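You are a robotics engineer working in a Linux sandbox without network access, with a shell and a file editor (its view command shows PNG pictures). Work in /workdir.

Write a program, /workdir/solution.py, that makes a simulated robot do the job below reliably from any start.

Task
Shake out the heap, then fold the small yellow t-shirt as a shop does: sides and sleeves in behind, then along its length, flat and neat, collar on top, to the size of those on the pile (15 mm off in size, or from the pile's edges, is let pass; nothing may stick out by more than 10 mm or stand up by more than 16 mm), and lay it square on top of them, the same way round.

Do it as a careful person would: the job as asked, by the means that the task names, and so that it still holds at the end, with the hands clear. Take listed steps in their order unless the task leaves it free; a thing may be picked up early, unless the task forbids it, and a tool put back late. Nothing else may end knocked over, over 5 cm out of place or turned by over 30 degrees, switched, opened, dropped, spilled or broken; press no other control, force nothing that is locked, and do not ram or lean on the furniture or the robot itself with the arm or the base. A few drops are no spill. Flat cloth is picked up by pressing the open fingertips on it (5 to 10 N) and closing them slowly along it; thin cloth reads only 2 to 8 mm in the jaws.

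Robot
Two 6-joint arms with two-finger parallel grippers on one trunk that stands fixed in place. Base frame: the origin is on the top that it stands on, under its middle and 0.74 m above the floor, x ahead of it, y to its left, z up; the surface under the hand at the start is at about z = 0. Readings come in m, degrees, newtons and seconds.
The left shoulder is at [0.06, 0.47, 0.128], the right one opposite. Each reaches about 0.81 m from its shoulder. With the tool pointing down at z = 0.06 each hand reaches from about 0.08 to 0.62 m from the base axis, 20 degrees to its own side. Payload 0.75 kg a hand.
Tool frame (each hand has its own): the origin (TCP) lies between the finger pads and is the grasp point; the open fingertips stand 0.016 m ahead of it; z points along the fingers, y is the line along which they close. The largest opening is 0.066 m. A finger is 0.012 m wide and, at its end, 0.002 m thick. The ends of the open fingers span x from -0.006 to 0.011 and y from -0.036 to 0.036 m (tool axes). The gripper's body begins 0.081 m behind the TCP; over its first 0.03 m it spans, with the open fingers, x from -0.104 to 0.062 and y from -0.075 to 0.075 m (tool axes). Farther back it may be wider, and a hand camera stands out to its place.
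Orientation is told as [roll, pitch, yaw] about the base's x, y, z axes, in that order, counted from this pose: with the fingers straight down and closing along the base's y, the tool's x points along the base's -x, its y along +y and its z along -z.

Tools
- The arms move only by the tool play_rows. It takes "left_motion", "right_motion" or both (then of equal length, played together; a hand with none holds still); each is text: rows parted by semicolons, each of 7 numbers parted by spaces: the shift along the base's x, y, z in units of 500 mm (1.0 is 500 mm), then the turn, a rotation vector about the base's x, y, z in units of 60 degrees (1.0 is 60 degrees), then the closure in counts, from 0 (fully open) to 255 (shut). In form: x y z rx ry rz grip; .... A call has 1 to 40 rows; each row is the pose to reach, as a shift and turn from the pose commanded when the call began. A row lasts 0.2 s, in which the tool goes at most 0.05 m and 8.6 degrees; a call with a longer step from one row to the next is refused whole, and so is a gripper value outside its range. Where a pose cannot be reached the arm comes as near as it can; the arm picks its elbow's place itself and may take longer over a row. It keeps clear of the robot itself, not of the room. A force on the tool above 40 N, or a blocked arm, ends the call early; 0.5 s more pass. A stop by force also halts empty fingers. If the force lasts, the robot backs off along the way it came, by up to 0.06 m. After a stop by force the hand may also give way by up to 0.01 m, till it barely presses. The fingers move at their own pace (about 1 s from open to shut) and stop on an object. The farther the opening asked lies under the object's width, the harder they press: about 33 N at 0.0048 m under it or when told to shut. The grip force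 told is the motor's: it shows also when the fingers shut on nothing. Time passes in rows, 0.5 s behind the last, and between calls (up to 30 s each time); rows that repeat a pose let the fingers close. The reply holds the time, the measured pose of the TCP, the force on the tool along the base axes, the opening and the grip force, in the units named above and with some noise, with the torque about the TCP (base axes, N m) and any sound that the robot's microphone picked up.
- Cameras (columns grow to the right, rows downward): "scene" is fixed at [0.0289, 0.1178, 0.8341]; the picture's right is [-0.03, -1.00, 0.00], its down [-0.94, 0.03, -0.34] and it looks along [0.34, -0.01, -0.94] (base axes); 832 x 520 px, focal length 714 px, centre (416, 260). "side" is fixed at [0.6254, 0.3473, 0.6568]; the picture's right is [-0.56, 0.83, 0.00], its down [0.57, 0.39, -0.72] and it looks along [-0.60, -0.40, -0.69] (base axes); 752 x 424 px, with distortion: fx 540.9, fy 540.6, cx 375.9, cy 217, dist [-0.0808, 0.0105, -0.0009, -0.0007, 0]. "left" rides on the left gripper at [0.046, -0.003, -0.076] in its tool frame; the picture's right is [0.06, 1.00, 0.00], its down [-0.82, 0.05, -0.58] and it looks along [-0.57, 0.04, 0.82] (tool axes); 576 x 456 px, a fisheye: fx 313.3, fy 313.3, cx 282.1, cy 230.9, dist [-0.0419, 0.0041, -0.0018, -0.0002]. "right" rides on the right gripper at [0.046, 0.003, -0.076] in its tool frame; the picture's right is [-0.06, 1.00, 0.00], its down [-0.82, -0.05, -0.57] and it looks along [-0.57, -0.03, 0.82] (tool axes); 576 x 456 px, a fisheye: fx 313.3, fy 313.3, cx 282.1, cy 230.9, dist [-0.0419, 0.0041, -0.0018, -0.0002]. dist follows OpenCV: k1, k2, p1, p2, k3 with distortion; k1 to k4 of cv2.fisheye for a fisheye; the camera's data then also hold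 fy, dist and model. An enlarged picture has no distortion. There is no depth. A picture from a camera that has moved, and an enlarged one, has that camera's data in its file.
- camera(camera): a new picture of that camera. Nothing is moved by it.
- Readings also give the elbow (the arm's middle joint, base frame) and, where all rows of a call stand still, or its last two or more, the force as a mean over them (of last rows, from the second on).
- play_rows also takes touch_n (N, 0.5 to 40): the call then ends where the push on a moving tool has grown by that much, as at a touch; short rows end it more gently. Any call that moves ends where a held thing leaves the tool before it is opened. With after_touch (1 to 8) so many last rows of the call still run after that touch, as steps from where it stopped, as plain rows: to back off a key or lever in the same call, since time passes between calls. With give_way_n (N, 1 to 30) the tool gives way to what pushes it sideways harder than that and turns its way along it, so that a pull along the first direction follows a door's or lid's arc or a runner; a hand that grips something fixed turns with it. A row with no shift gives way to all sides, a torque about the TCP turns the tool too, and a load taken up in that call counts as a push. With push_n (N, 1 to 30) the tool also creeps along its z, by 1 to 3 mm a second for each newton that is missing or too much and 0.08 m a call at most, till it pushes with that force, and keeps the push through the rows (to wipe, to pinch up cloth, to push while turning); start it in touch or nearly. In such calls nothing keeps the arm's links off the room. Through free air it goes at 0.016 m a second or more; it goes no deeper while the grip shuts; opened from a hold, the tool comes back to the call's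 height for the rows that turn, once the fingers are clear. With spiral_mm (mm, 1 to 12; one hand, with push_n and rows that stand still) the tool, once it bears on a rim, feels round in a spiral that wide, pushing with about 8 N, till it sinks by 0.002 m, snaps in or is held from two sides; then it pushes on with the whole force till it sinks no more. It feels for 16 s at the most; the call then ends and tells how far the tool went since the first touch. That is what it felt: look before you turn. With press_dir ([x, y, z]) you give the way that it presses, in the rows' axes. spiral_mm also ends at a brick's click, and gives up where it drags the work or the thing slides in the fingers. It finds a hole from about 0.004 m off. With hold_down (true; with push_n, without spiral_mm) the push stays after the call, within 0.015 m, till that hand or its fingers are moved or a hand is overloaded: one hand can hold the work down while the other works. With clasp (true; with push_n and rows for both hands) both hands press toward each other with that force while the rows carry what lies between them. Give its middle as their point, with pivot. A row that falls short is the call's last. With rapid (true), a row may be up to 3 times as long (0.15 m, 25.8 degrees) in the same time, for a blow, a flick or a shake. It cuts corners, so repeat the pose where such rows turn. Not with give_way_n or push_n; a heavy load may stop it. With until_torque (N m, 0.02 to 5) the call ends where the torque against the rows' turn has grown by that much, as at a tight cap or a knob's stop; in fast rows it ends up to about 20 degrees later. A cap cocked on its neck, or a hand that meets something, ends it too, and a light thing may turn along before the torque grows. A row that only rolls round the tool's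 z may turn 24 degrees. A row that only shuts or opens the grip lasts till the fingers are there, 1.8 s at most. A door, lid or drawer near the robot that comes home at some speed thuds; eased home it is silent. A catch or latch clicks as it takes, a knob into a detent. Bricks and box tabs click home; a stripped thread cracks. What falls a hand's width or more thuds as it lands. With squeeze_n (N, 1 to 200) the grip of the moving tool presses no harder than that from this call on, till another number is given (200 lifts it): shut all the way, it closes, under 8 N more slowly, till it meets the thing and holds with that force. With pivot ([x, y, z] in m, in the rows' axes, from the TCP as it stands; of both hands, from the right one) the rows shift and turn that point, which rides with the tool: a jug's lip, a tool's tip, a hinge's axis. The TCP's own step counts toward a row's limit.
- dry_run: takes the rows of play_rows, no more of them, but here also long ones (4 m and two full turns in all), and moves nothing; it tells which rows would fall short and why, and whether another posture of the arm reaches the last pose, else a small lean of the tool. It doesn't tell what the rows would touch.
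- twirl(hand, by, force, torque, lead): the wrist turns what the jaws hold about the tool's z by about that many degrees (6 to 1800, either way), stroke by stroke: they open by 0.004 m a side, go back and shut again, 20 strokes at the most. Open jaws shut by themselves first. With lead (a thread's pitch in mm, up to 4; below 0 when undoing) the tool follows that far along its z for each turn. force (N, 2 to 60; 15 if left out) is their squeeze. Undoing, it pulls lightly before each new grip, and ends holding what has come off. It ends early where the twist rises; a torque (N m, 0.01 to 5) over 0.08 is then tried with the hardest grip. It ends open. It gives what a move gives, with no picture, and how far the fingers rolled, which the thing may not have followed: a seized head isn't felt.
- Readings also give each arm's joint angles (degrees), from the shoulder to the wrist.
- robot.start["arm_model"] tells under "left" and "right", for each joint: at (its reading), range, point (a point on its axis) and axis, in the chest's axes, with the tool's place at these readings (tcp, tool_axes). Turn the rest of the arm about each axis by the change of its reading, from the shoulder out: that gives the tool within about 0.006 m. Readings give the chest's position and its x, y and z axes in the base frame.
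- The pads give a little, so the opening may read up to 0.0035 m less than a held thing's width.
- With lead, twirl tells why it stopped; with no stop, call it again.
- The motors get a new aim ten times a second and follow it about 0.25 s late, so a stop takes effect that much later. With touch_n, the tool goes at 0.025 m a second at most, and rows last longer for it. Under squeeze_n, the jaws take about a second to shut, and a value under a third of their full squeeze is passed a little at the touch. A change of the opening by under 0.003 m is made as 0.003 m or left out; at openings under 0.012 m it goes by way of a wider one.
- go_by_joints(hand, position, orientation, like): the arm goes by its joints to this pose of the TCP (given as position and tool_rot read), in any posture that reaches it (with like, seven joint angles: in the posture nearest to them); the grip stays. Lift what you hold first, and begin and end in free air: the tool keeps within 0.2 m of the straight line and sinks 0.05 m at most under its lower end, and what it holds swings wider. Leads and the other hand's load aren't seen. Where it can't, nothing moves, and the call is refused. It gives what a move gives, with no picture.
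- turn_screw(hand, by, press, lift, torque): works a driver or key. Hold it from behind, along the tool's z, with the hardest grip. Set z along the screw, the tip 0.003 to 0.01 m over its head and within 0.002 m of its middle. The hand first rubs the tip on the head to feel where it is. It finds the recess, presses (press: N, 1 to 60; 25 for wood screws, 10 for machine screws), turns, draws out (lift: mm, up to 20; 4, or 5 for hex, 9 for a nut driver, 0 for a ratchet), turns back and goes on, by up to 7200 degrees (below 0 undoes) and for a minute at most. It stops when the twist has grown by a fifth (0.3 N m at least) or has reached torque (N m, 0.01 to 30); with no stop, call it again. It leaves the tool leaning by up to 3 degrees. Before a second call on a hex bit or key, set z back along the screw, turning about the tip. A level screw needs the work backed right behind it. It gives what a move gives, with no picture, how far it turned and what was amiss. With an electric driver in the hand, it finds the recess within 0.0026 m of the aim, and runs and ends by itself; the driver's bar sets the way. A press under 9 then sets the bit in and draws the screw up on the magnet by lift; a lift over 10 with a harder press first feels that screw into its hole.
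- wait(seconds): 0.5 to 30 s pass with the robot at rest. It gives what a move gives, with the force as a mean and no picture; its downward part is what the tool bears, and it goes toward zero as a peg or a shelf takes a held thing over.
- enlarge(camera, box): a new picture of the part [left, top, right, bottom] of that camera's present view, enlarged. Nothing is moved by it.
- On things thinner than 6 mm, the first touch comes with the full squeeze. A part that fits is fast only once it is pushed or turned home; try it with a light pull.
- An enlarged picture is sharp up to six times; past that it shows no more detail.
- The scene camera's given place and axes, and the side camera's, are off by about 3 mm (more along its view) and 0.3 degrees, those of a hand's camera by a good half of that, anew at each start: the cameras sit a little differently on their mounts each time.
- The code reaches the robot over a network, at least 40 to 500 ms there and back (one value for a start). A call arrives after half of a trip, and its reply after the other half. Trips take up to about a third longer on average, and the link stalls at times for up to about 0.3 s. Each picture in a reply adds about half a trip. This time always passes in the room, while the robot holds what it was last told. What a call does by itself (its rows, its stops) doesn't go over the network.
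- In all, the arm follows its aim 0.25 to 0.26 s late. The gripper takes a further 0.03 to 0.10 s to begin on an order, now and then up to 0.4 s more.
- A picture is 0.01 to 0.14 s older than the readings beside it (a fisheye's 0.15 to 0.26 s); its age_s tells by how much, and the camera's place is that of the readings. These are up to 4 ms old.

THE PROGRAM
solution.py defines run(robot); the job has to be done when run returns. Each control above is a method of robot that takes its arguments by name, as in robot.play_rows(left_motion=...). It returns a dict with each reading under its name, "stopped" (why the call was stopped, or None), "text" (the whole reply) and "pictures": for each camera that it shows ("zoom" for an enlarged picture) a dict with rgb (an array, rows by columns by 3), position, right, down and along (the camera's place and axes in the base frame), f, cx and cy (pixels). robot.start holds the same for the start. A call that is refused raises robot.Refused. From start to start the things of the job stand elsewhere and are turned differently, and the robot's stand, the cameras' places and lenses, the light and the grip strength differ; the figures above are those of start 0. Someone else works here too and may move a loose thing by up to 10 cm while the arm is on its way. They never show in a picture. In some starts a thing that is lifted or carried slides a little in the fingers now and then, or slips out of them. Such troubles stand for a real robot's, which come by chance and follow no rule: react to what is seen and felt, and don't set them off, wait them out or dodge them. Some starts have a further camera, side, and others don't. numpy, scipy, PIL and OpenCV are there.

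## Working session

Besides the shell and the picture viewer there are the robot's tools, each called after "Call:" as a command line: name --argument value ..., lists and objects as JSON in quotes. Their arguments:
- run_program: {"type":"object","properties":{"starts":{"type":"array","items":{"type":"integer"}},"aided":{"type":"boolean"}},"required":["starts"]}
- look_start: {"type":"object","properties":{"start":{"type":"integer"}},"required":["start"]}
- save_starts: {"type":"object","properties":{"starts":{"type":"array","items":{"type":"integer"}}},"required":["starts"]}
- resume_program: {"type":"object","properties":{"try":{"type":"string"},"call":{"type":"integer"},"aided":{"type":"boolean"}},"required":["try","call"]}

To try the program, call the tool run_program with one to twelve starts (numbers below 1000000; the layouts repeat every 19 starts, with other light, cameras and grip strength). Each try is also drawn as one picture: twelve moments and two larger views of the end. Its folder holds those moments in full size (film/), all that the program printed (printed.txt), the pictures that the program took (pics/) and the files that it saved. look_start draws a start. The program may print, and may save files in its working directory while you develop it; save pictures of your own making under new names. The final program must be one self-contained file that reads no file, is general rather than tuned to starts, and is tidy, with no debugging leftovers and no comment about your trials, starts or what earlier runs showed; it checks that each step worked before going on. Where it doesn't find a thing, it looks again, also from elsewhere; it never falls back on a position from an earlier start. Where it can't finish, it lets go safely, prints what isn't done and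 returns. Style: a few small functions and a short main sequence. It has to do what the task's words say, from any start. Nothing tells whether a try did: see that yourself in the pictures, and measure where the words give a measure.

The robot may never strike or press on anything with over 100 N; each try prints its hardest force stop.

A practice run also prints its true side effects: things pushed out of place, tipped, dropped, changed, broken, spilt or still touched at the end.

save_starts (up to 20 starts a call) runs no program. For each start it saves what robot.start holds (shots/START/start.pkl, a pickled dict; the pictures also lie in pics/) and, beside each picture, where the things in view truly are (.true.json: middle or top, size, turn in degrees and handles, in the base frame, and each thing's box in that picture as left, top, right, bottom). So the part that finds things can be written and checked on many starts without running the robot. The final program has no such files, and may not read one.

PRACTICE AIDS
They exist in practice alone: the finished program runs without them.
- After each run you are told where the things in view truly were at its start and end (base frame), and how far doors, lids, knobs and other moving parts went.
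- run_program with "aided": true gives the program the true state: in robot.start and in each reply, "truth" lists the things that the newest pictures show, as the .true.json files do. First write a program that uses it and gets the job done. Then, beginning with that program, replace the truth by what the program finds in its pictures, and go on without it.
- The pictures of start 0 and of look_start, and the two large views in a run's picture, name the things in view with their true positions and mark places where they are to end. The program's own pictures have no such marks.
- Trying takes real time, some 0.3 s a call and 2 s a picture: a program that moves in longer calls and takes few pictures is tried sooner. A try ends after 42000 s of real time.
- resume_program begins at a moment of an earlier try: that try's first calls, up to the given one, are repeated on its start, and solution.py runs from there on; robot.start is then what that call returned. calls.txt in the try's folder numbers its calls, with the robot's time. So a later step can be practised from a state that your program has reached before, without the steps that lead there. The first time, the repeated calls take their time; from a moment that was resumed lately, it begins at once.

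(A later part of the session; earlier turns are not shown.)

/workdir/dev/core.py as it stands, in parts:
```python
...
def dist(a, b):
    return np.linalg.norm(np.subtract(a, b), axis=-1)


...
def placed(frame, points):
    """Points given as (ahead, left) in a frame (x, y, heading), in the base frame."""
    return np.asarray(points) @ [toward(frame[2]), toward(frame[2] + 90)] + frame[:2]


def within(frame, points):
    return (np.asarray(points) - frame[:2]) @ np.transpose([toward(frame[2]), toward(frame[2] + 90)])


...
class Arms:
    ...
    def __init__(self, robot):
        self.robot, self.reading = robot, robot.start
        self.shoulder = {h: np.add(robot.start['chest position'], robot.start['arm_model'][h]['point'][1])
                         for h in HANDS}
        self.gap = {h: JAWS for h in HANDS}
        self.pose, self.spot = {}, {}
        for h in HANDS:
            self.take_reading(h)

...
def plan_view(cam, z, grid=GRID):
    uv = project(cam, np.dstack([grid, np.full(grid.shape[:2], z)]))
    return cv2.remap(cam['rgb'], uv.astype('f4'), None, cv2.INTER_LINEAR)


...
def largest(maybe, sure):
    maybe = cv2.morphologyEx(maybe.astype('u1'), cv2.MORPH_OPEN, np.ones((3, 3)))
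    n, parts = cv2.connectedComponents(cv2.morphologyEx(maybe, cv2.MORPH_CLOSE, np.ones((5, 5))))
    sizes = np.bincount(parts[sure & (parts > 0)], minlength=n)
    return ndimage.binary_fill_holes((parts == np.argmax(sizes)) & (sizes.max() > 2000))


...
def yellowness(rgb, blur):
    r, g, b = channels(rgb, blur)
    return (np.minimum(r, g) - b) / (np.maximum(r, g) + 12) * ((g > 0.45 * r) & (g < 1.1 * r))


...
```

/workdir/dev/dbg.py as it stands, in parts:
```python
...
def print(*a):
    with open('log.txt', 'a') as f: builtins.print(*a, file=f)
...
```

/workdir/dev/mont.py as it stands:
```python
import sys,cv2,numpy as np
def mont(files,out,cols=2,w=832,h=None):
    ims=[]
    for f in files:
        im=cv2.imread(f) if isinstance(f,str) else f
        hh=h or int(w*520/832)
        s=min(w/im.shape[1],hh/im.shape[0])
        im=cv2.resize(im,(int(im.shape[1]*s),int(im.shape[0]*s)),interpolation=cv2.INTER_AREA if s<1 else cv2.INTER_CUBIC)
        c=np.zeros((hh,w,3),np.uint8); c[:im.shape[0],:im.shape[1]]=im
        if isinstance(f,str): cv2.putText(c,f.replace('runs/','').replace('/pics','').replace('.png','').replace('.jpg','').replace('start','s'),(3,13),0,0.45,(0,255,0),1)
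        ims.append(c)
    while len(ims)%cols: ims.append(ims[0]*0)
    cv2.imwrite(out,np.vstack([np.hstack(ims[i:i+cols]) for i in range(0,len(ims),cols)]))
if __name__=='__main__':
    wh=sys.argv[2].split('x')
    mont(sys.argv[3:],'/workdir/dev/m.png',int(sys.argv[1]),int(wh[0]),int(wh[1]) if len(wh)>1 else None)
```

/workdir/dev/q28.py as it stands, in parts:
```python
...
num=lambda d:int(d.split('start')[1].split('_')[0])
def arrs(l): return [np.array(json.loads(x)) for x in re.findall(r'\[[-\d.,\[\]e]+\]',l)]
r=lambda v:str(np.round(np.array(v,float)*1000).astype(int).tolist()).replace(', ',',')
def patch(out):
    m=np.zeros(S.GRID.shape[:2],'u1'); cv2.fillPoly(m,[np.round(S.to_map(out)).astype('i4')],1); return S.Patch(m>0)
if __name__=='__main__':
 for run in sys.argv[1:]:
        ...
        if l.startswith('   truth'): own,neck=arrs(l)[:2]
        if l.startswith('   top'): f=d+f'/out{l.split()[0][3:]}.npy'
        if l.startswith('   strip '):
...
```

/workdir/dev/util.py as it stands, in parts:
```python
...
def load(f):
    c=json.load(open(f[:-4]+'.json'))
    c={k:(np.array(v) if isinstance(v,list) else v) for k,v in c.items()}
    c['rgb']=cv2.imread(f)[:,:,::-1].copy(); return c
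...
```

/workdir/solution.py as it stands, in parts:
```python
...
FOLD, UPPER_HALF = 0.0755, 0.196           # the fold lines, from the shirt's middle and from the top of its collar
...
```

View /workdir/dev/m.png

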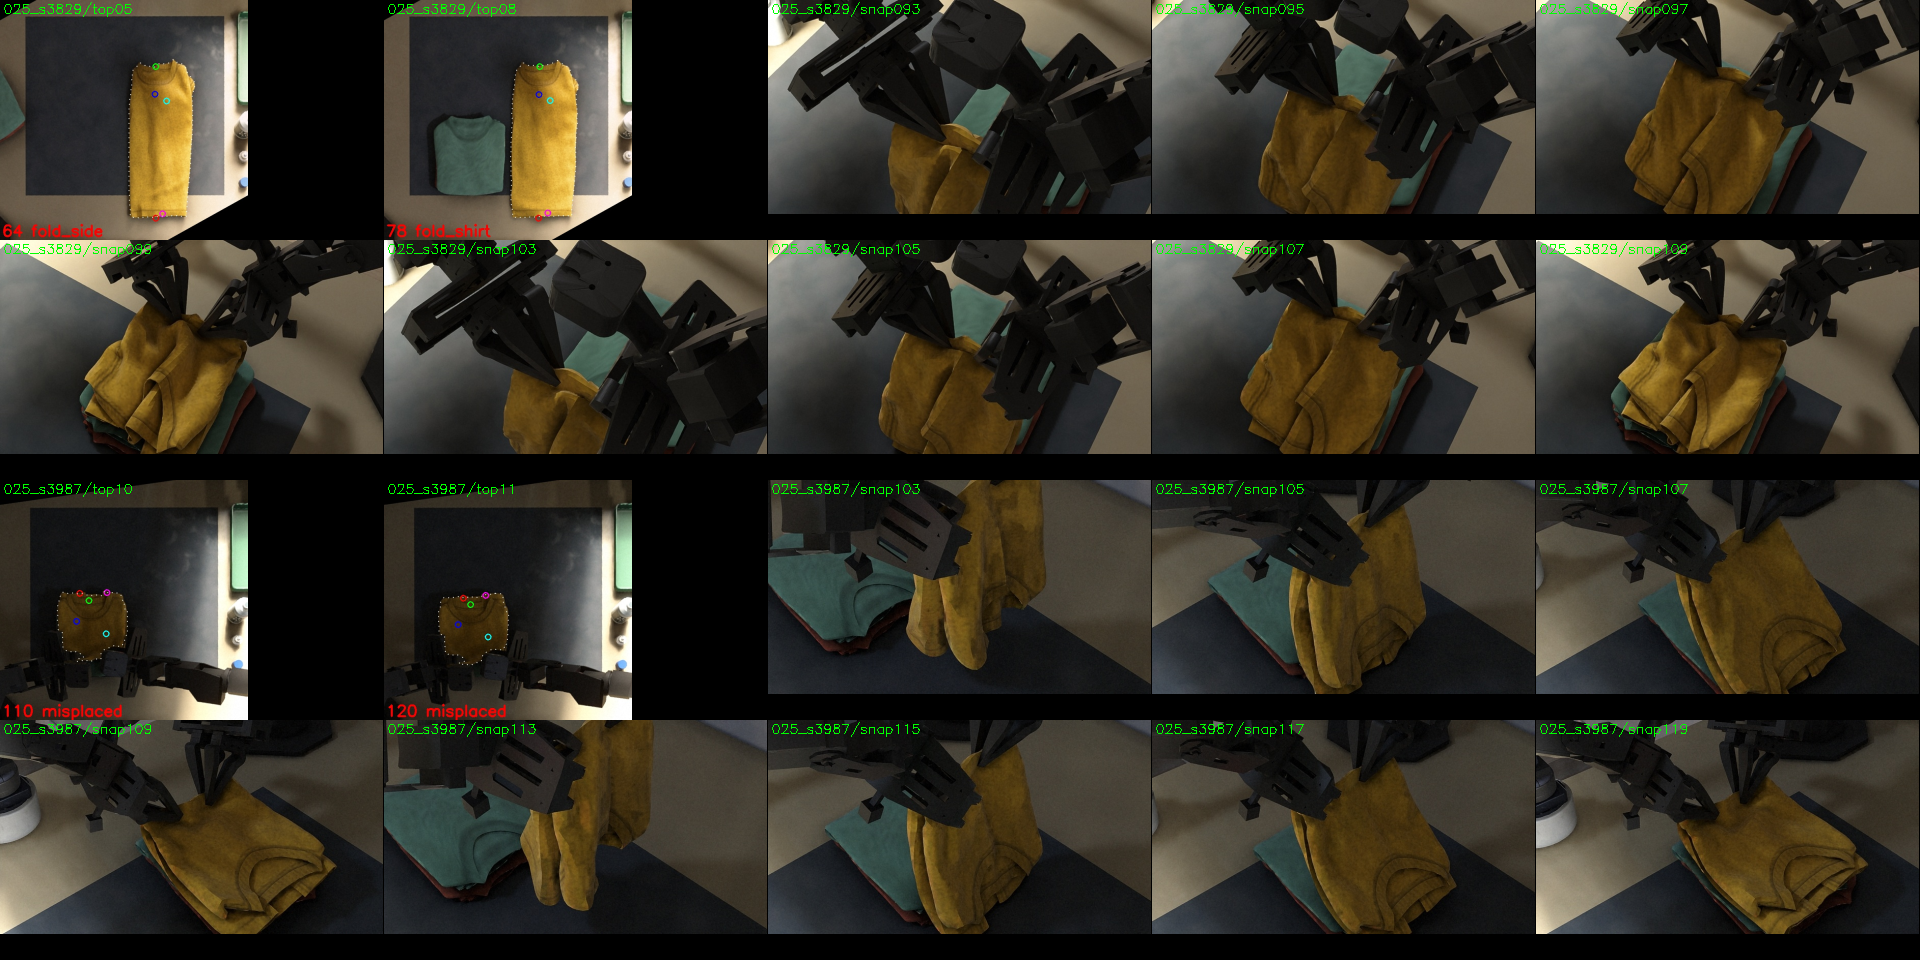

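```bash
cd /workdir; cat > dev/q29.py <<'E'
from q28 import *
for run in sys.argv[1:]:
  for d in sorted(glob.glob(f'runs/{run}_start*'),key=num):
    L=open(d+'/log.txt').read().split('\n'); on=False
    for i,l in enumerate(L):
        if l.startswith('   truth'): own,neck=arrs(l)[:2]
        if l.startswith('   truepile') and 'BOX' in l:
            a=arrs(l); nx=[x for x in L[i+2:i+3]][0]
            if nx.startswith(('   packet','   pile','   final')):
                b=a[2]; est=arrs(nx)[-1 if 'packet' in nx else 0]
                print(num(d),nx.split()[0][:4],r(a[0][:2]),round(a[0][2]),'under',r(a[1]),'neck',r(within(a[0],neck[:2])),'hem',r(within(a[0],own[:2,:2]).mean(0)),'box',r(b.min(0)),r(b.max(0)),r([S.dist(b[0],b[1]),S.dist(b[1],b[2])]),'est',r(within(a[0],est[:2])),round(est[2]-a[0][2]))
E
python3 dev/q29.py 025; grep -E 'return|push_pile \|' runs/025_start3929/log.txt | cut -c1-140; ls runs/025_start3829/pics | tail -20
```

```text
2084 pack [276,181] -1 under [5,5] neck [83,20] hem [91,1] box [-100,-86] [84,85] [132,172] est [3,-3] 0
2084 pile [280,265] 1 under [6,3] neck [83,21] hem [91,1] box [-99,-85] [85,87] [132,172] est [6,6] -6
2084 pile [348,259] -4 under [1,5] neck [84,23] hem [91,2] box [-100,-84] [84,88] [172,172] est [7,5] -4
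2084 pile [425,445] -34 under [-6,2] neck [83,21] hem [90,1] box [-99,-85] [84,86] [171,171] est [2,12] -2
2084 fina [425,445] -34 under [-6,2] neck [83,21] hem [90,1] box [-99,-85] [84,86] [171,171] est [-3,12] 0
2106 pack [281,185] -1 under [6,5] neck [69,-10] hem [89,6] box [-109,-81] [96,84] [136,192] est [3,-3] 0
2106 pile [293,261] -3 under [4,1] neck [70,-9] hem [88,5] box [-109,-79] [96,84] [135,193] est [-10,-4] 4
2106 pile [370,261] -7 under [2,1] neck [70,-9] hem [89,5] box [-99,-80] [97,85] [193,160] est [-9,-2] 3
2106 pile [463,445] -38 under [-6,-1] neck [69,-8] hem [88,6] box [-100,-80] [97,85] [193,159] est [-11,1] 4
2106 fina [463,445] -38 under [-6,-1] neck [69,-8] hem [88,6] box [-100,-80] [97,85] [193,159] est [-6,-2] 4
3829 pack [273,173] 1 under [7,5] neck [77,11] hem [91,3] box [-88,-90] [91,83] [140,172] est [6,-3] 1
3829 pile [272,247] 4 under [6,6] neck [77,12] hem [90,3] box [-88,-90] [91,83] [156,140] est [4,2] -6
3829 pile [418,235] -5 under [2,3] neck [77,11] hem [90,3] box [-89,-91] [91,83] [141,173] est [4,3] -1
3829 pile [398,422] 22 under [3,8] neck [79,11] hem [91,2] box [-88,-91] [93,84] [156,141] est [-2,4] -4
3829 fina [398,422] 22 under [3,8] neck [79,11] hem [91,2] box [-88,-91] [93,84] [156,141] est [-2,0] -3
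3909 pack [271,179] 0 under [6,6] neck [92,-1] hem [94,14] box [-92,-89] [94,93] [147,171] est [8,-3] 0
3909 pile [320,469] -17 under [2,1] neck [93,-2] hem [94,13] box [-92,-90] [95,92] [170,183] est [12,5] -1
3909 fina [320,469] -17 under [2,1] neck [93,-2] hem [94,13] box [-92,-90] [95,92] [170,183] est [9,2] 0
3929 pack [287,172] 0 under [6,6] neck [72,1] hem [63,16] box [-110,-78] [79,84] [180,149] est [-6,-4] 1
3929 pile [288,258] 4 under [5,6] neck [72,1] hem [62,16] box [-111,-78] [79,84] [148,181] est [-16,0] 1
3929 pile [346,269] 5 under [6,6] neck [72,1] hem [62,16] box [-105,-78] [78,84] [150,173] est [-16,-2] 0
3929 pile [393,455] -23 under [0,0] neck [73,3] hem [62,17] box [-106,-77] [79,86] [175,149] est [-16,0] 0
3929 fina [393,455] -23 under [0,0] neck [73,3] hem [62,17] box [-106,-77] [79,86] [175,149] est [-17,0] -4
3987 pack [275,169] 0 under [5,5] neck [79,6] hem [102,-5] box [-92,-83] [106,82] [153,194] est [8,-4] 1
3987 pile [287,263] -2 under [5,1] neck [79,6] hem [104,-5] box [-91,-82] [106,81] [152,194] est [21,-2] 3
3987 pile [378,254] -6 under [1,2] neck [80,5] hem [105,-5] box [-90,-82] [106,81] [194,155] est [22,-1] 2
3987 pile [442,470] -24 under [-4,1] neck [79,6] hem [103,-5] box [-91,-81] [105,82] [194,157] est [16,4] 2
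3987 fina [442,470] -24 under [-4,1] neck [79,6] hem [103,-5] box [-91,-81] [105,82] [194,157] est [11,3] 2
   return [0.281,0.168,0.722] [0.378,0.459,-14.154] -22.875 0.041 0.303
#137 331.7s/3613 return_pile/push_pile | l [283,48,12] e[-2,3,-5] F[-4,12,1] w66.1
#138 336.4s/3635 return_pile/push_pile | l [279,135,170] e[1,0,-18] F[2,-2,-3] w66.1
#139 340.6s/3638 return_pile/find_pile | l [280,470,200] e[-1,-1,-8] F[0,-2,-3] w66.1
   return [0.272,0.257,4.572] [0.378,0.459,-14.154] -26.726 0.074 0.216
#141 345.5s/3641 return_pile/push_pile | l [144,246,12] e[0,2,0] F[0,-1,4] w66.1
#142 350.3s/3669 return_pile/push_pile | l [217,252,170] e[0,3,-9] F[0,-1,-3] w66.1
#143 354.2s/3672 return_pile/find_pile | l [110,180,100] e[0,1,0] F[0,-1,3] w66.1
   return [0.33,0.266,5.259] [0.378,0.459,-14.154] -27.413 0.019 0.198
#145 358.3s/3675 return_pile/push_pile | l [341,146,12] e[-1,1,-2] F[1,0,2] w66.1
#146 363.9s/3709 return_pile/push_pile | l [323,352,170] e[-2,2,-9] F[1,0,-4] w66.1
#147 367.2s/3710 return_pile/find_pile | l [110,180,100] e[0,2,0] F[0,0,2] w66.1
   return [0.378,0.461,-22.782] [0.378,0.459,-14.154] 0.628 0.001 -0.002
149_side.json
149_side.png
150_zoom.json
150_zoom.png
155_scene.json
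155_scene.png
159_scene.json
159_scene.png
163_scene.json
163_scene.png
169_scene.json
169_scene.png
170_scene.json
170_scene.png
171_zoom.json
171_zoom.png
172_side.json
172_side.png
173_zoom.json
173_zoom.png
```

```bash
cd /workdir
cat > dev/q30.py <<'E'
from q28 import *
from mont import mont
from scipy import ndimage
def pic(f):
    c=json.load(open(f[:-4]+'.json')); c['rgb']=cv2.imread(f)[:,:,::-1].copy()
    for k in('position','right','down','along'): c[k]=np.array(c[k])
    return c
def packets(runs):
  for run in runs:
   for d in sorted(glob.glob(f'runs/{run}_start*'),key=num):
    L=open(d+'/log.txt').read().split('\n')
    for i,l in enumerate(L):
        if l.startswith('   truth'): own,neck=arrs(l)[:2]; top=float(l.split()[-1])
        if l.startswith('   top'): f=d+f'/out{l.split()[0][3:]}.npy'; n=int(l.split('call ')[1].split(')')[0])
        if l.startswith('   packet '):
            z=[x for x in sorted(glob.glob(d+'/pics/*_zoom.png')) if int(x.split('/')[-1][:3])>n]
            yield run,num(d),arrs(l)[-1],patch(np.load(f)),[pic(x) for x in z[:2]],own,neck,top
if __name__=='__main__':
  ims=[]
  for run,s,pile,P,pics,own,neck,top in packets(sys.argv[1:]):
    step=.0005; q=within(pile,P.outline); far=q[:,0].max()
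    plan=S.plan_view(pics[0],0.055,placed(pile,np.dstack(np.mgrid[0.01:-0.21:-step,0.1:-0.1:-step])+(far,0)))
    dark=ndimage.gaussian_filter(np.log(plan[20:,:,1]+10.),(1.3,3),order=(2,0))
    depth,middle,radius,across=np.mgrid[0.035:0.11:step,-0.036:0.036:25j,0.035:0.06:4j,-0.026:0.026:27j]
    seams=ndimage.map_coordinates(dark,[(depth-across**2/(2*radius))/step,(0.1-middle-across)/step],order=1)
    c=np.percentile(seams,30,axis=-1).max(2)/np.median(abs(dark[60:220,100:300])); p=c.max(1)
    pk=[k for k in range(1,len(p)-1) if p[k]==p[max(0,k-5):k+6].max() and p[k]>1.3]
    print(run,s,'far-neck',r(far-within(pile,neck[:2])[0]),'hem-neck',r(within(pile,own[:2,:2])[:,0]-within(pile,neck[:2])[0]),[(round(35+k/2),round(p[k],1).item()) for k in pk],top)
    im=(plan[:,:,::-1]*(170/np.median(plan[200:300,150:250,0]))).clip(0,255).astype('u1').copy(); cv2.putText(im,f'{run} {s}',(60,400),0,1.2,(255,0,0),2); ims.append(im)
  mont(ims,'dev/m.png',9,220,242)
E
cat runs/025_start3829/pics/171_zoom.json | tr -d ' \n' | cut -c1-400; echo; python3 dev/q30.py 021 024 025
```

```text
{"position":[0.0526,0.0157,0.8281],"right":[0.487,-0.8734,0.0],"down":[-0.8231,-0.459,-0.3344],"along":[0.292,0.1628,-0.9424],"f":1987.7,"cx":832.0,"cy":723.5,"age_s":0.078}

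021 1900 far-neck 19 hem-neck [8,18] [(63, 1.4)] 0.076
021 1983 far-neck 12 hem-neck [-20,-7] [] 0.076
021 2106 far-neck 16 hem-neck [-23,-27] [(46, 1.7), (94, 1.9)] 0.084
021 3829 far-neck 18 hem-neck [-16,-12] [] 0.072
021 3887 far-neck 19 hem-neck [12,-10] [(66, 1.5)] 0.072
021 3909 far-neck 17 hem-neck [-20,-4] [(58, 2.1), (68, 7.5), (74, 1.6), (86, 1.4), (94, 29.5)] 0.075
021 3929 far-neck -4 hem-neck [-88,-44] [] 0.084
021 3950 far-neck 17 hem-neck [-15,-43] [(78, 1.6)] 0.072
021 3952 far-neck 14 hem-neck [-48,-28] [(79, 1.7)] 0.075
021 3987 far-neck 40 hem-neck [37,8] [] 0.071
024 1900 far-neck 16 hem-neck [0,-4] [] 0.074
024 1983 far-neck 11 hem-neck [-29,-29] [] 0.076
024 2084 far-neck 24 hem-neck [-15,4] [] 0.074
024 2106 far-neck 13 hem-neck [-25,-5] [] 0.074
024 3829 far-neck 10 hem-neck [-20,-27] [] 0.073
024 3863 far-neck 2 hem-neck [-76,-64] [] 0.075
024 3929 far-neck 4 hem-neck [-94,-73] [] 0.08
024 3950 far-neck 25 hem-neck [10,-2] [(50, 15.7)] 0.07
024 3952 far-neck 20 hem-neck [-17,-13] [(82, 1.7)] 0.074
024 3987 far-neck 20 hem-neck [5,8] [(82, 4.3), (92, 2.0)] 0.073
025 2084 far-neck 19 hem-neck [13,3] [(74, 1.6)] 0.072
025 2106 far-neck 37 hem-neck [10,29] [(66, 3.3), (83, 5.6)] 0.069
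025 3829 far-neck 22 hem-neck [17,9] [] 0.079
025 3909 far-neck 18 hem-neck [9,-4] [] 0.072
025 3929 far-neck 16 hem-neck [-2,-17] [(101, 5.9), (106, 6.1)] 0.073
025 3987 far-neck 35 hem-neck [20,27] [(38, 1.4), (65, 3.1), (83, 6.1)] 0.068/workdir/dev/q30.py:29: RuntimeWarning: divide by zero encountered in scalar divide
  im=(plan[:,:,::-1]*(170/np.median(plan[200:300,150:250,0]))).clip(0,255).astype('u1').copy(); cv2.putText(im,f'{run} {s}',(60,400),0,1.2,(255,0,0),2); ims.append(im)
/workdir/dev/q30.py:29: RuntimeWarning: invalid value encountered in multiply
  im=(plan[:,:,::-1]*(170/np.median(plan[200:300,150:250,0]))).clip(0,255).astype('u1').copy(); cv2.putText(im,f'{run} {s}',(60,400),0,1.2,(255,0,0),2); ims.append(im)
/workdir/dev/q30.py:29: RuntimeWarning: invalid value encountered in cast
  im=(plan[:,:,::-1]*(170/np.median(plan[200:300,150:250,0]))).clip(0,255).astype('u1').copy(); cv2.putText(im,f'{run} {s}',(60,400),0,1.2,(255,0,0),2); ims.append(im)
```

View /workdir/dev/m.png

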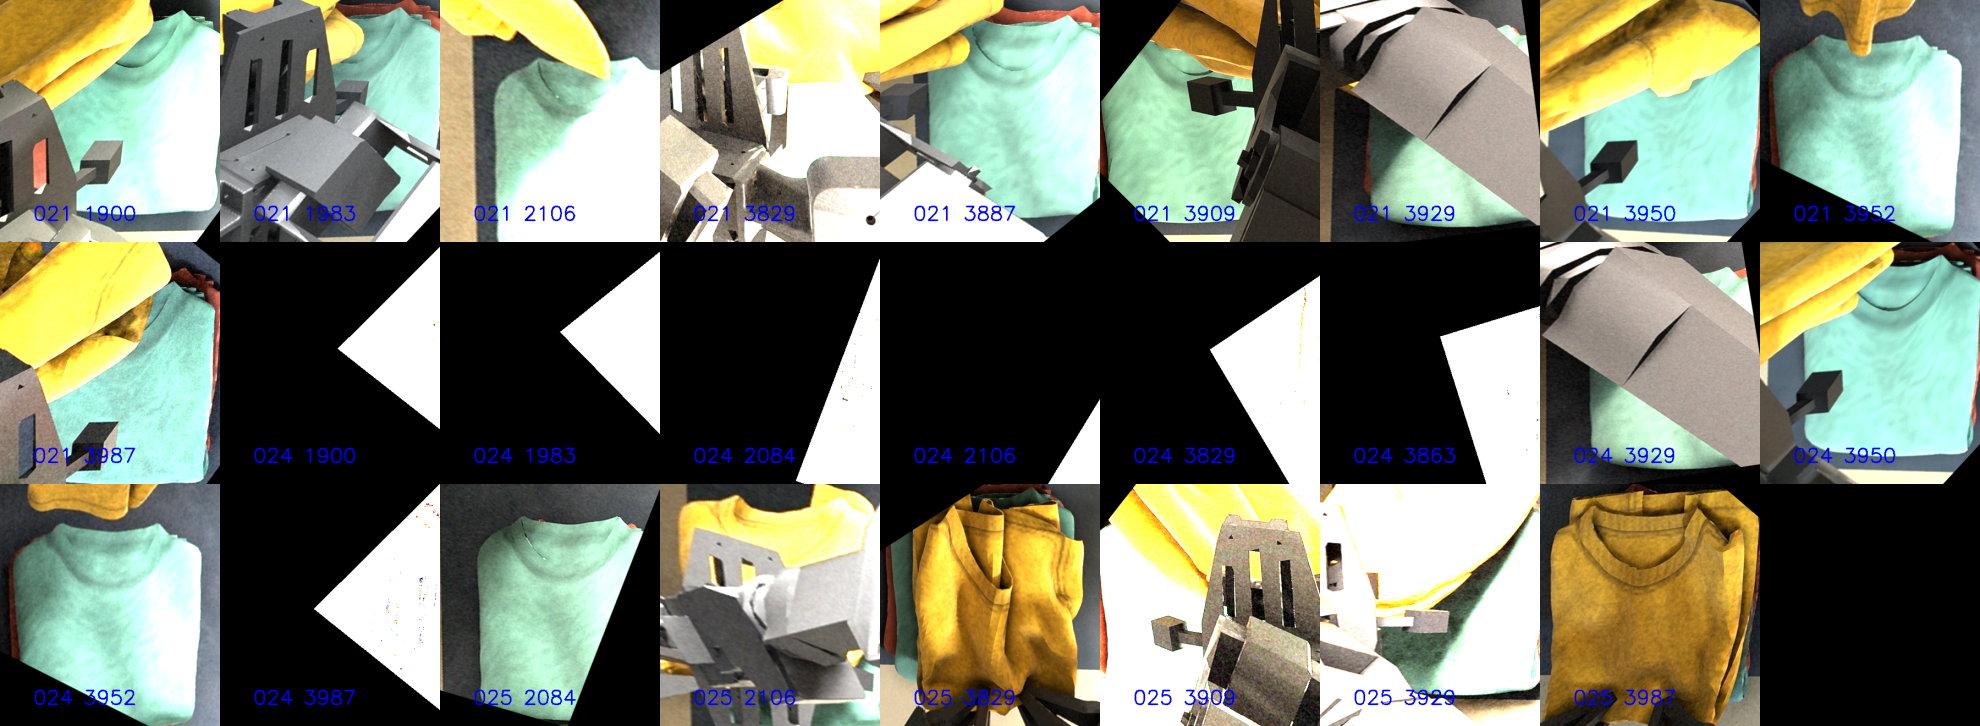

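```bash
cd /workdir; python3 - <<'E'
s=open('dev/q30.py').read()
s=s.replace("""            yield run""","""            j=[x for x in sorted(glob.glob(d+'/pack_scene*.jpg')) if int(x[-7:-4])>n][0]; sm=lambda f:cv2.resize(cv2.imread(f),(40,25),interpolation=cv2.INTER_AREA)*1.
            z=z[np.argmin([abs(sm(x)-sm(j)).mean() for x in z]):]
            yield run""")
open('dev/q30.py','w').write(s)
E
python3 dev/q30.py 021 024 025
```

```text
021 1900 far-neck 19 hem-neck [8,18] [(36, 1.5), (71, 6.4)] 0.076
021 1983 far-neck 12 hem-neck [-20,-7] [(66, 9.0)] 0.076
021 2106 far-neck 16 hem-neck [-23,-27] [(62, 10.3)] 0.084
021 3829 far-neck 18 hem-neck [-16,-12] [(46, 1.9), (60, 9.6)] 0.072
021 3887 far-neck 19 hem-neck [12,-10] [(69, 9.1)] 0.072
021 3909 far-neck 17 hem-neck [-20,-4] [(40, 1.4), (56, 8.1)] 0.075
021 3929 far-neck -4 hem-neck [-88,-44] [(62, 11.0)] 0.084
021 3950 far-neck 17 hem-neck [-15,-43] [(48, 6.3), (62, 10.7)] 0.072
021 3952 far-neck 14 hem-neck [-48,-28] [(65, 7.7)] 0.075
021 3987 far-neck 40 hem-neck [37,8] [(86, 4.8)] 0.071
024 1900 far-neck 16 hem-neck [0,-4] [(64, 7.0)] 0.074
024 1983 far-neck 11 hem-neck [-29,-29] [(58, 7.3)] 0.076
024 2084 far-neck 24 hem-neck [-15,4] [(66, 10.1)] 0.074
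024 2106 far-neck 13 hem-neck [-25,-5] [(59, 6.8)] 0.074
024 3829 far-neck 10 hem-neck [-20,-27] [(42, 1.9), (56, 8.3)] 0.073
024 3863 far-neck 2 hem-neck [-76,-64] [(58, 10.2)] 0.075
024 3929 far-neck 4 hem-neck [-94,-73] [(58, 2.2), (70, 11.1)] 0.08
024 3950 far-neck 25 hem-neck [10,-2] [(36, 6.3), (56, 1.7), (70, 8.9)] 0.07
024 3952 far-neck 20 hem-neck [-17,-13] [(68, 7.1)] 0.074
024 3987 far-neck 20 hem-neck [5,8] [(68, 6.7)] 0.073
025 2084 far-neck 19 hem-neck [13,3] [(74, 8.4)] 0.072
025 2106 far-neck 37 hem-neck [10,29] [(37, 8.2), (50, 11.3), (54, 2.4), (86, 6.6)] 0.069
025 3829 far-neck 22 hem-neck [17,9] [(84, 4.0)] 0.079
025 3909 far-neck 18 hem-neck [9,-4] [(52, 2.2), (66, 9.2)] 0.072
025 3929 far-neck 16 hem-neck [-2,-17] [(67, 11.8)] 0.073
025 3987 far-neck 35 hem-neck [20,27] [(44, 5.4), (49, 1.4), (68, 1.3), (82, 6.4)] 0.068
```

View /workdir/dev/m.png

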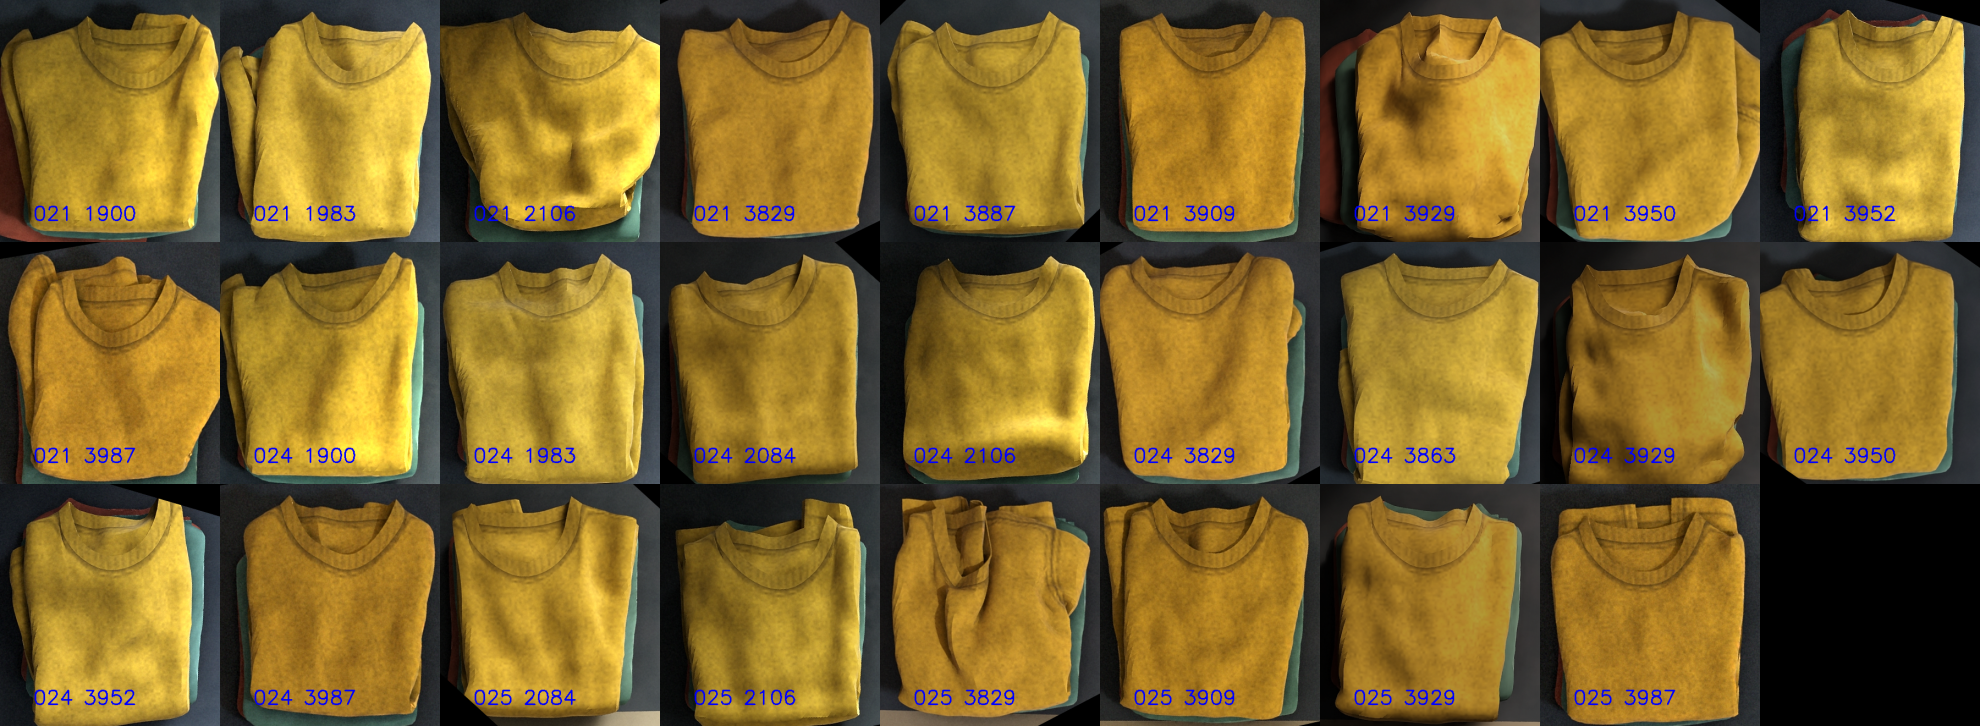

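```bash
cd /workdir; cat > dev/q31.py <<'E'
from q30 import *
import pickle,os
def neckline(picture, frame, z, step=0.0005):
    plan = S.plan_view(picture, z, placed(frame, np.dstack(np.mgrid[0.03:-0.12:-step, 0.09:-0.09:-step])))
    cloth = S.yellowness(plan, 2) > 0.25
    edge = np.argmax(S.largest(cloth, cloth).any(1))
    if not 10 < edge < 130 or not plan[edge - 10, 180].any() or cloth[edge + 80:edge + 160, 100:260].mean() < 0.98:
        return None
    dark = ndimage.gaussian_filter(np.log(plan[edge:edge + 170, 70:290, 1] + 10.0), (1.3, 3), order=(2, 0))
    depth, middle, radius, across = np.mgrid[0.054:0.078:step, -0.028:0.028:29j, 0.035:0.06:4j, -0.026:0.026:27j]
    seams = ndimage.map_coordinates(dark, [(depth - across ** 2 / (2 * radius)) / step, (0.055 - middle - across) / step], order=1)
    c=np.percentile(seams, 30, axis=-1).max((1,2)) / np.median(abs(dark[80:]))
    return f'{c.max():.1f}@{54+c.argmax()//2}'
if not os.path.exists('dev/faces.pkl'):
  F=[]
  for run in '020 021 024 025'.split():
   for d in sorted(glob.glob(f'runs/{run}_start*'),key=num):
    L=open(d+'/log.txt').read().split('\n'); fs=sorted(glob.glob(d+'/face_scene*.jpg')); zs=sorted(glob.glob(d+'/pics/*_zoom.png'))
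    for l,f in zip([l for l in L if l.startswith('   FACE')],fs):
        fr=arrs(l)[0]; ref=cv2.imread(f)[::8,::8,::-1]*1.; G=placed(fr,np.dstack(np.mgrid[0:-0.1:-0.0005,0.07:-0.07:-0.0005]))[::8,::8]
        k=np.argmin([abs(S.plan_view(pic(z),.005,G)-ref).mean() for z in zs]); F.append((run,num(d),l.split()[1],fr,zs[k:k+(3 if run=='020' else 1)]))
  pickle.dump(F,open('dev/faces.pkl','wb'))
for run,s,t,fr,zs in pickle.load(open('dev/faces.pkl','rb')):
    print(run,s,t[0],*[neckline(pic(z),fr,.005) for z in zs],end=' | ')
print()
for run,s,pile,P,pics,own,neck,top in packets(['020','021','024','025']):
    print(run,s,*[neckline(p,np.array([*placed(pile,(.1,0)),pile[2]]),.055) for p in pics],end=' | ')
E
python3 dev/q31.py
```

```text
020 1920 F None 0.1@62 0.4@75 | 020 1920 T None 8.5@70 7.7@73 | 020 3807 F 0.5@67 None 0.5@66 | 020 3807 T 10.4@68 None 8.6@68 | 020 3829 T 9.4@70 None 7.9@67 | 020 3829 T 9.7@71 None 9.5@67 | 020 3843 F 0.4@69 0.4@71 0.2@68 | 020 3843 F 0.3@70 0.3@76 0.3@77 | 020 3863 F 0.5@68 None 0.4@62 | 020 3863 T 9.8@67 None 8.0@62 | 020 3887 T 7.1@71 None 8.2@77 | 020 3887 T 8.2@73 None 9.4@75 | 020 3909 T 8.5@70 9.0@69 8.3@68 | 020 3929 T 10.9@69 None 8.5@67 | 020 3929 F 0.6@68 None 0.2@69 | 020 3950 T 10.2@70 None 6.8@69 | 020 3952 T None 12.0@69 11.3@71 | 020 3952 T None 9.0@72 10.2@73 | 020 3987 T 8.4@70 None 6.7@74 | 021 1900 T 9.3@71 | 021 1983 T 8.5@70 | 021 2084 F 0.5@68 | 021 2106 T 10.6@62 | 021 3829 T 9.3@70 | 021 3863 F 0.3@72 | 021 3887 T 8.8@70 | 021 3909 T 9.2@72 | 021 3929 T 10.3@71 | 021 3950 T 10.3@69 | 021 3952 T None | 021 3987 T 7.4@70 | 024 1900 T 9.3@71 | 024 1983 T 8.8@70 | 024 2084 T 10.6@65 | 024 2106 T 10.5@63 | 024 3829 T 9.7@68 | 024 3863 F 0.5@69 | 024 3863 T 9.9@66 | 024 3887 T 9.5@69 | 024 3909 T 7.3@72 | 024 3929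 T 10.5@71 | 024 3950 T 9.7@68 | 024 3952 T None | 024 3987 T 8.0@69 | 025 1900 T 8.3@71 | 025 1983 T 10.5@68 | 025 2064 T 11.8@67 | 025 2084 T 9.9@69 | 025 2106 T 10.7@63 | 025 3829 T 10.9@68 | 025 3887 T 9.4@68 | 025 3909 T 8.4@71 | 025 3929 T 10.5@71 | 025 3950 T 10.9@65 | 025 3952 T None | 025 3987 T 7.1@68 | 
020 1920 7.0@77 0.4@72 | 020 3807 12.2@64 None | 020 3829 8.0@67 None | 020 3829 6.9@63 None | 020 3863 10.9@56 9.3@74 | 020 3887 9.2@67 0.8@65 | 020 3887 10.2@63 11.0@77 | 020 3909 4.6@69 10.2@76 | 020 3929 10.9@64 6.9@69 | 020 3950 11.5@59 1.8@57 | 020 3952 7.1@70 8.0@56 | 020 3952 8.4@68 7.4@57 | 020 3987 5.7@72 1.3@76 | 021 1900 6.9@69 1.8@70 | 021 1983 8.4@65 0.2@64 | 021 2106 10.9@60 8.4@59 | 021 3829 9.6@61 None | 021 3887 8.9@69 0.8@65 | 021 3909 8.7@54 9.6@75 | 021 3929 10.9@61 3.1@68 | 021 3950 9.3@61 1.0@65 | 021 3952 6.9@66 0.5@68 | 021 3987 1.6@69 None | 024 1900 7.4@65 0.7@56 | 024 1983 5.8@56 1.5@77 | 024 2084 9.8@64 7.0@61 | 024 2106 7.2@56 5.7@54 | 024 3829 8.2@56 None | 024 3863 11.1@58 11.7@67 | 024 3929 10.8@68 2.8@73 | 024 3950 11.1@69 5.2@68 | 024 3952 9.3@66 11.9@55 | 024 3987 5.3@67 10.0@66 | 025 2084 8.3@73 0.2@77 | 025 2106 0.4@69 0.6@71 | 025 3829 0.2@65 0.9@77 | 025 3909 7.8@64 1.1@77 | 025 3929 12.1@65 6.9@71 | 025 3987 1.6@67 1.1@77 | 
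```

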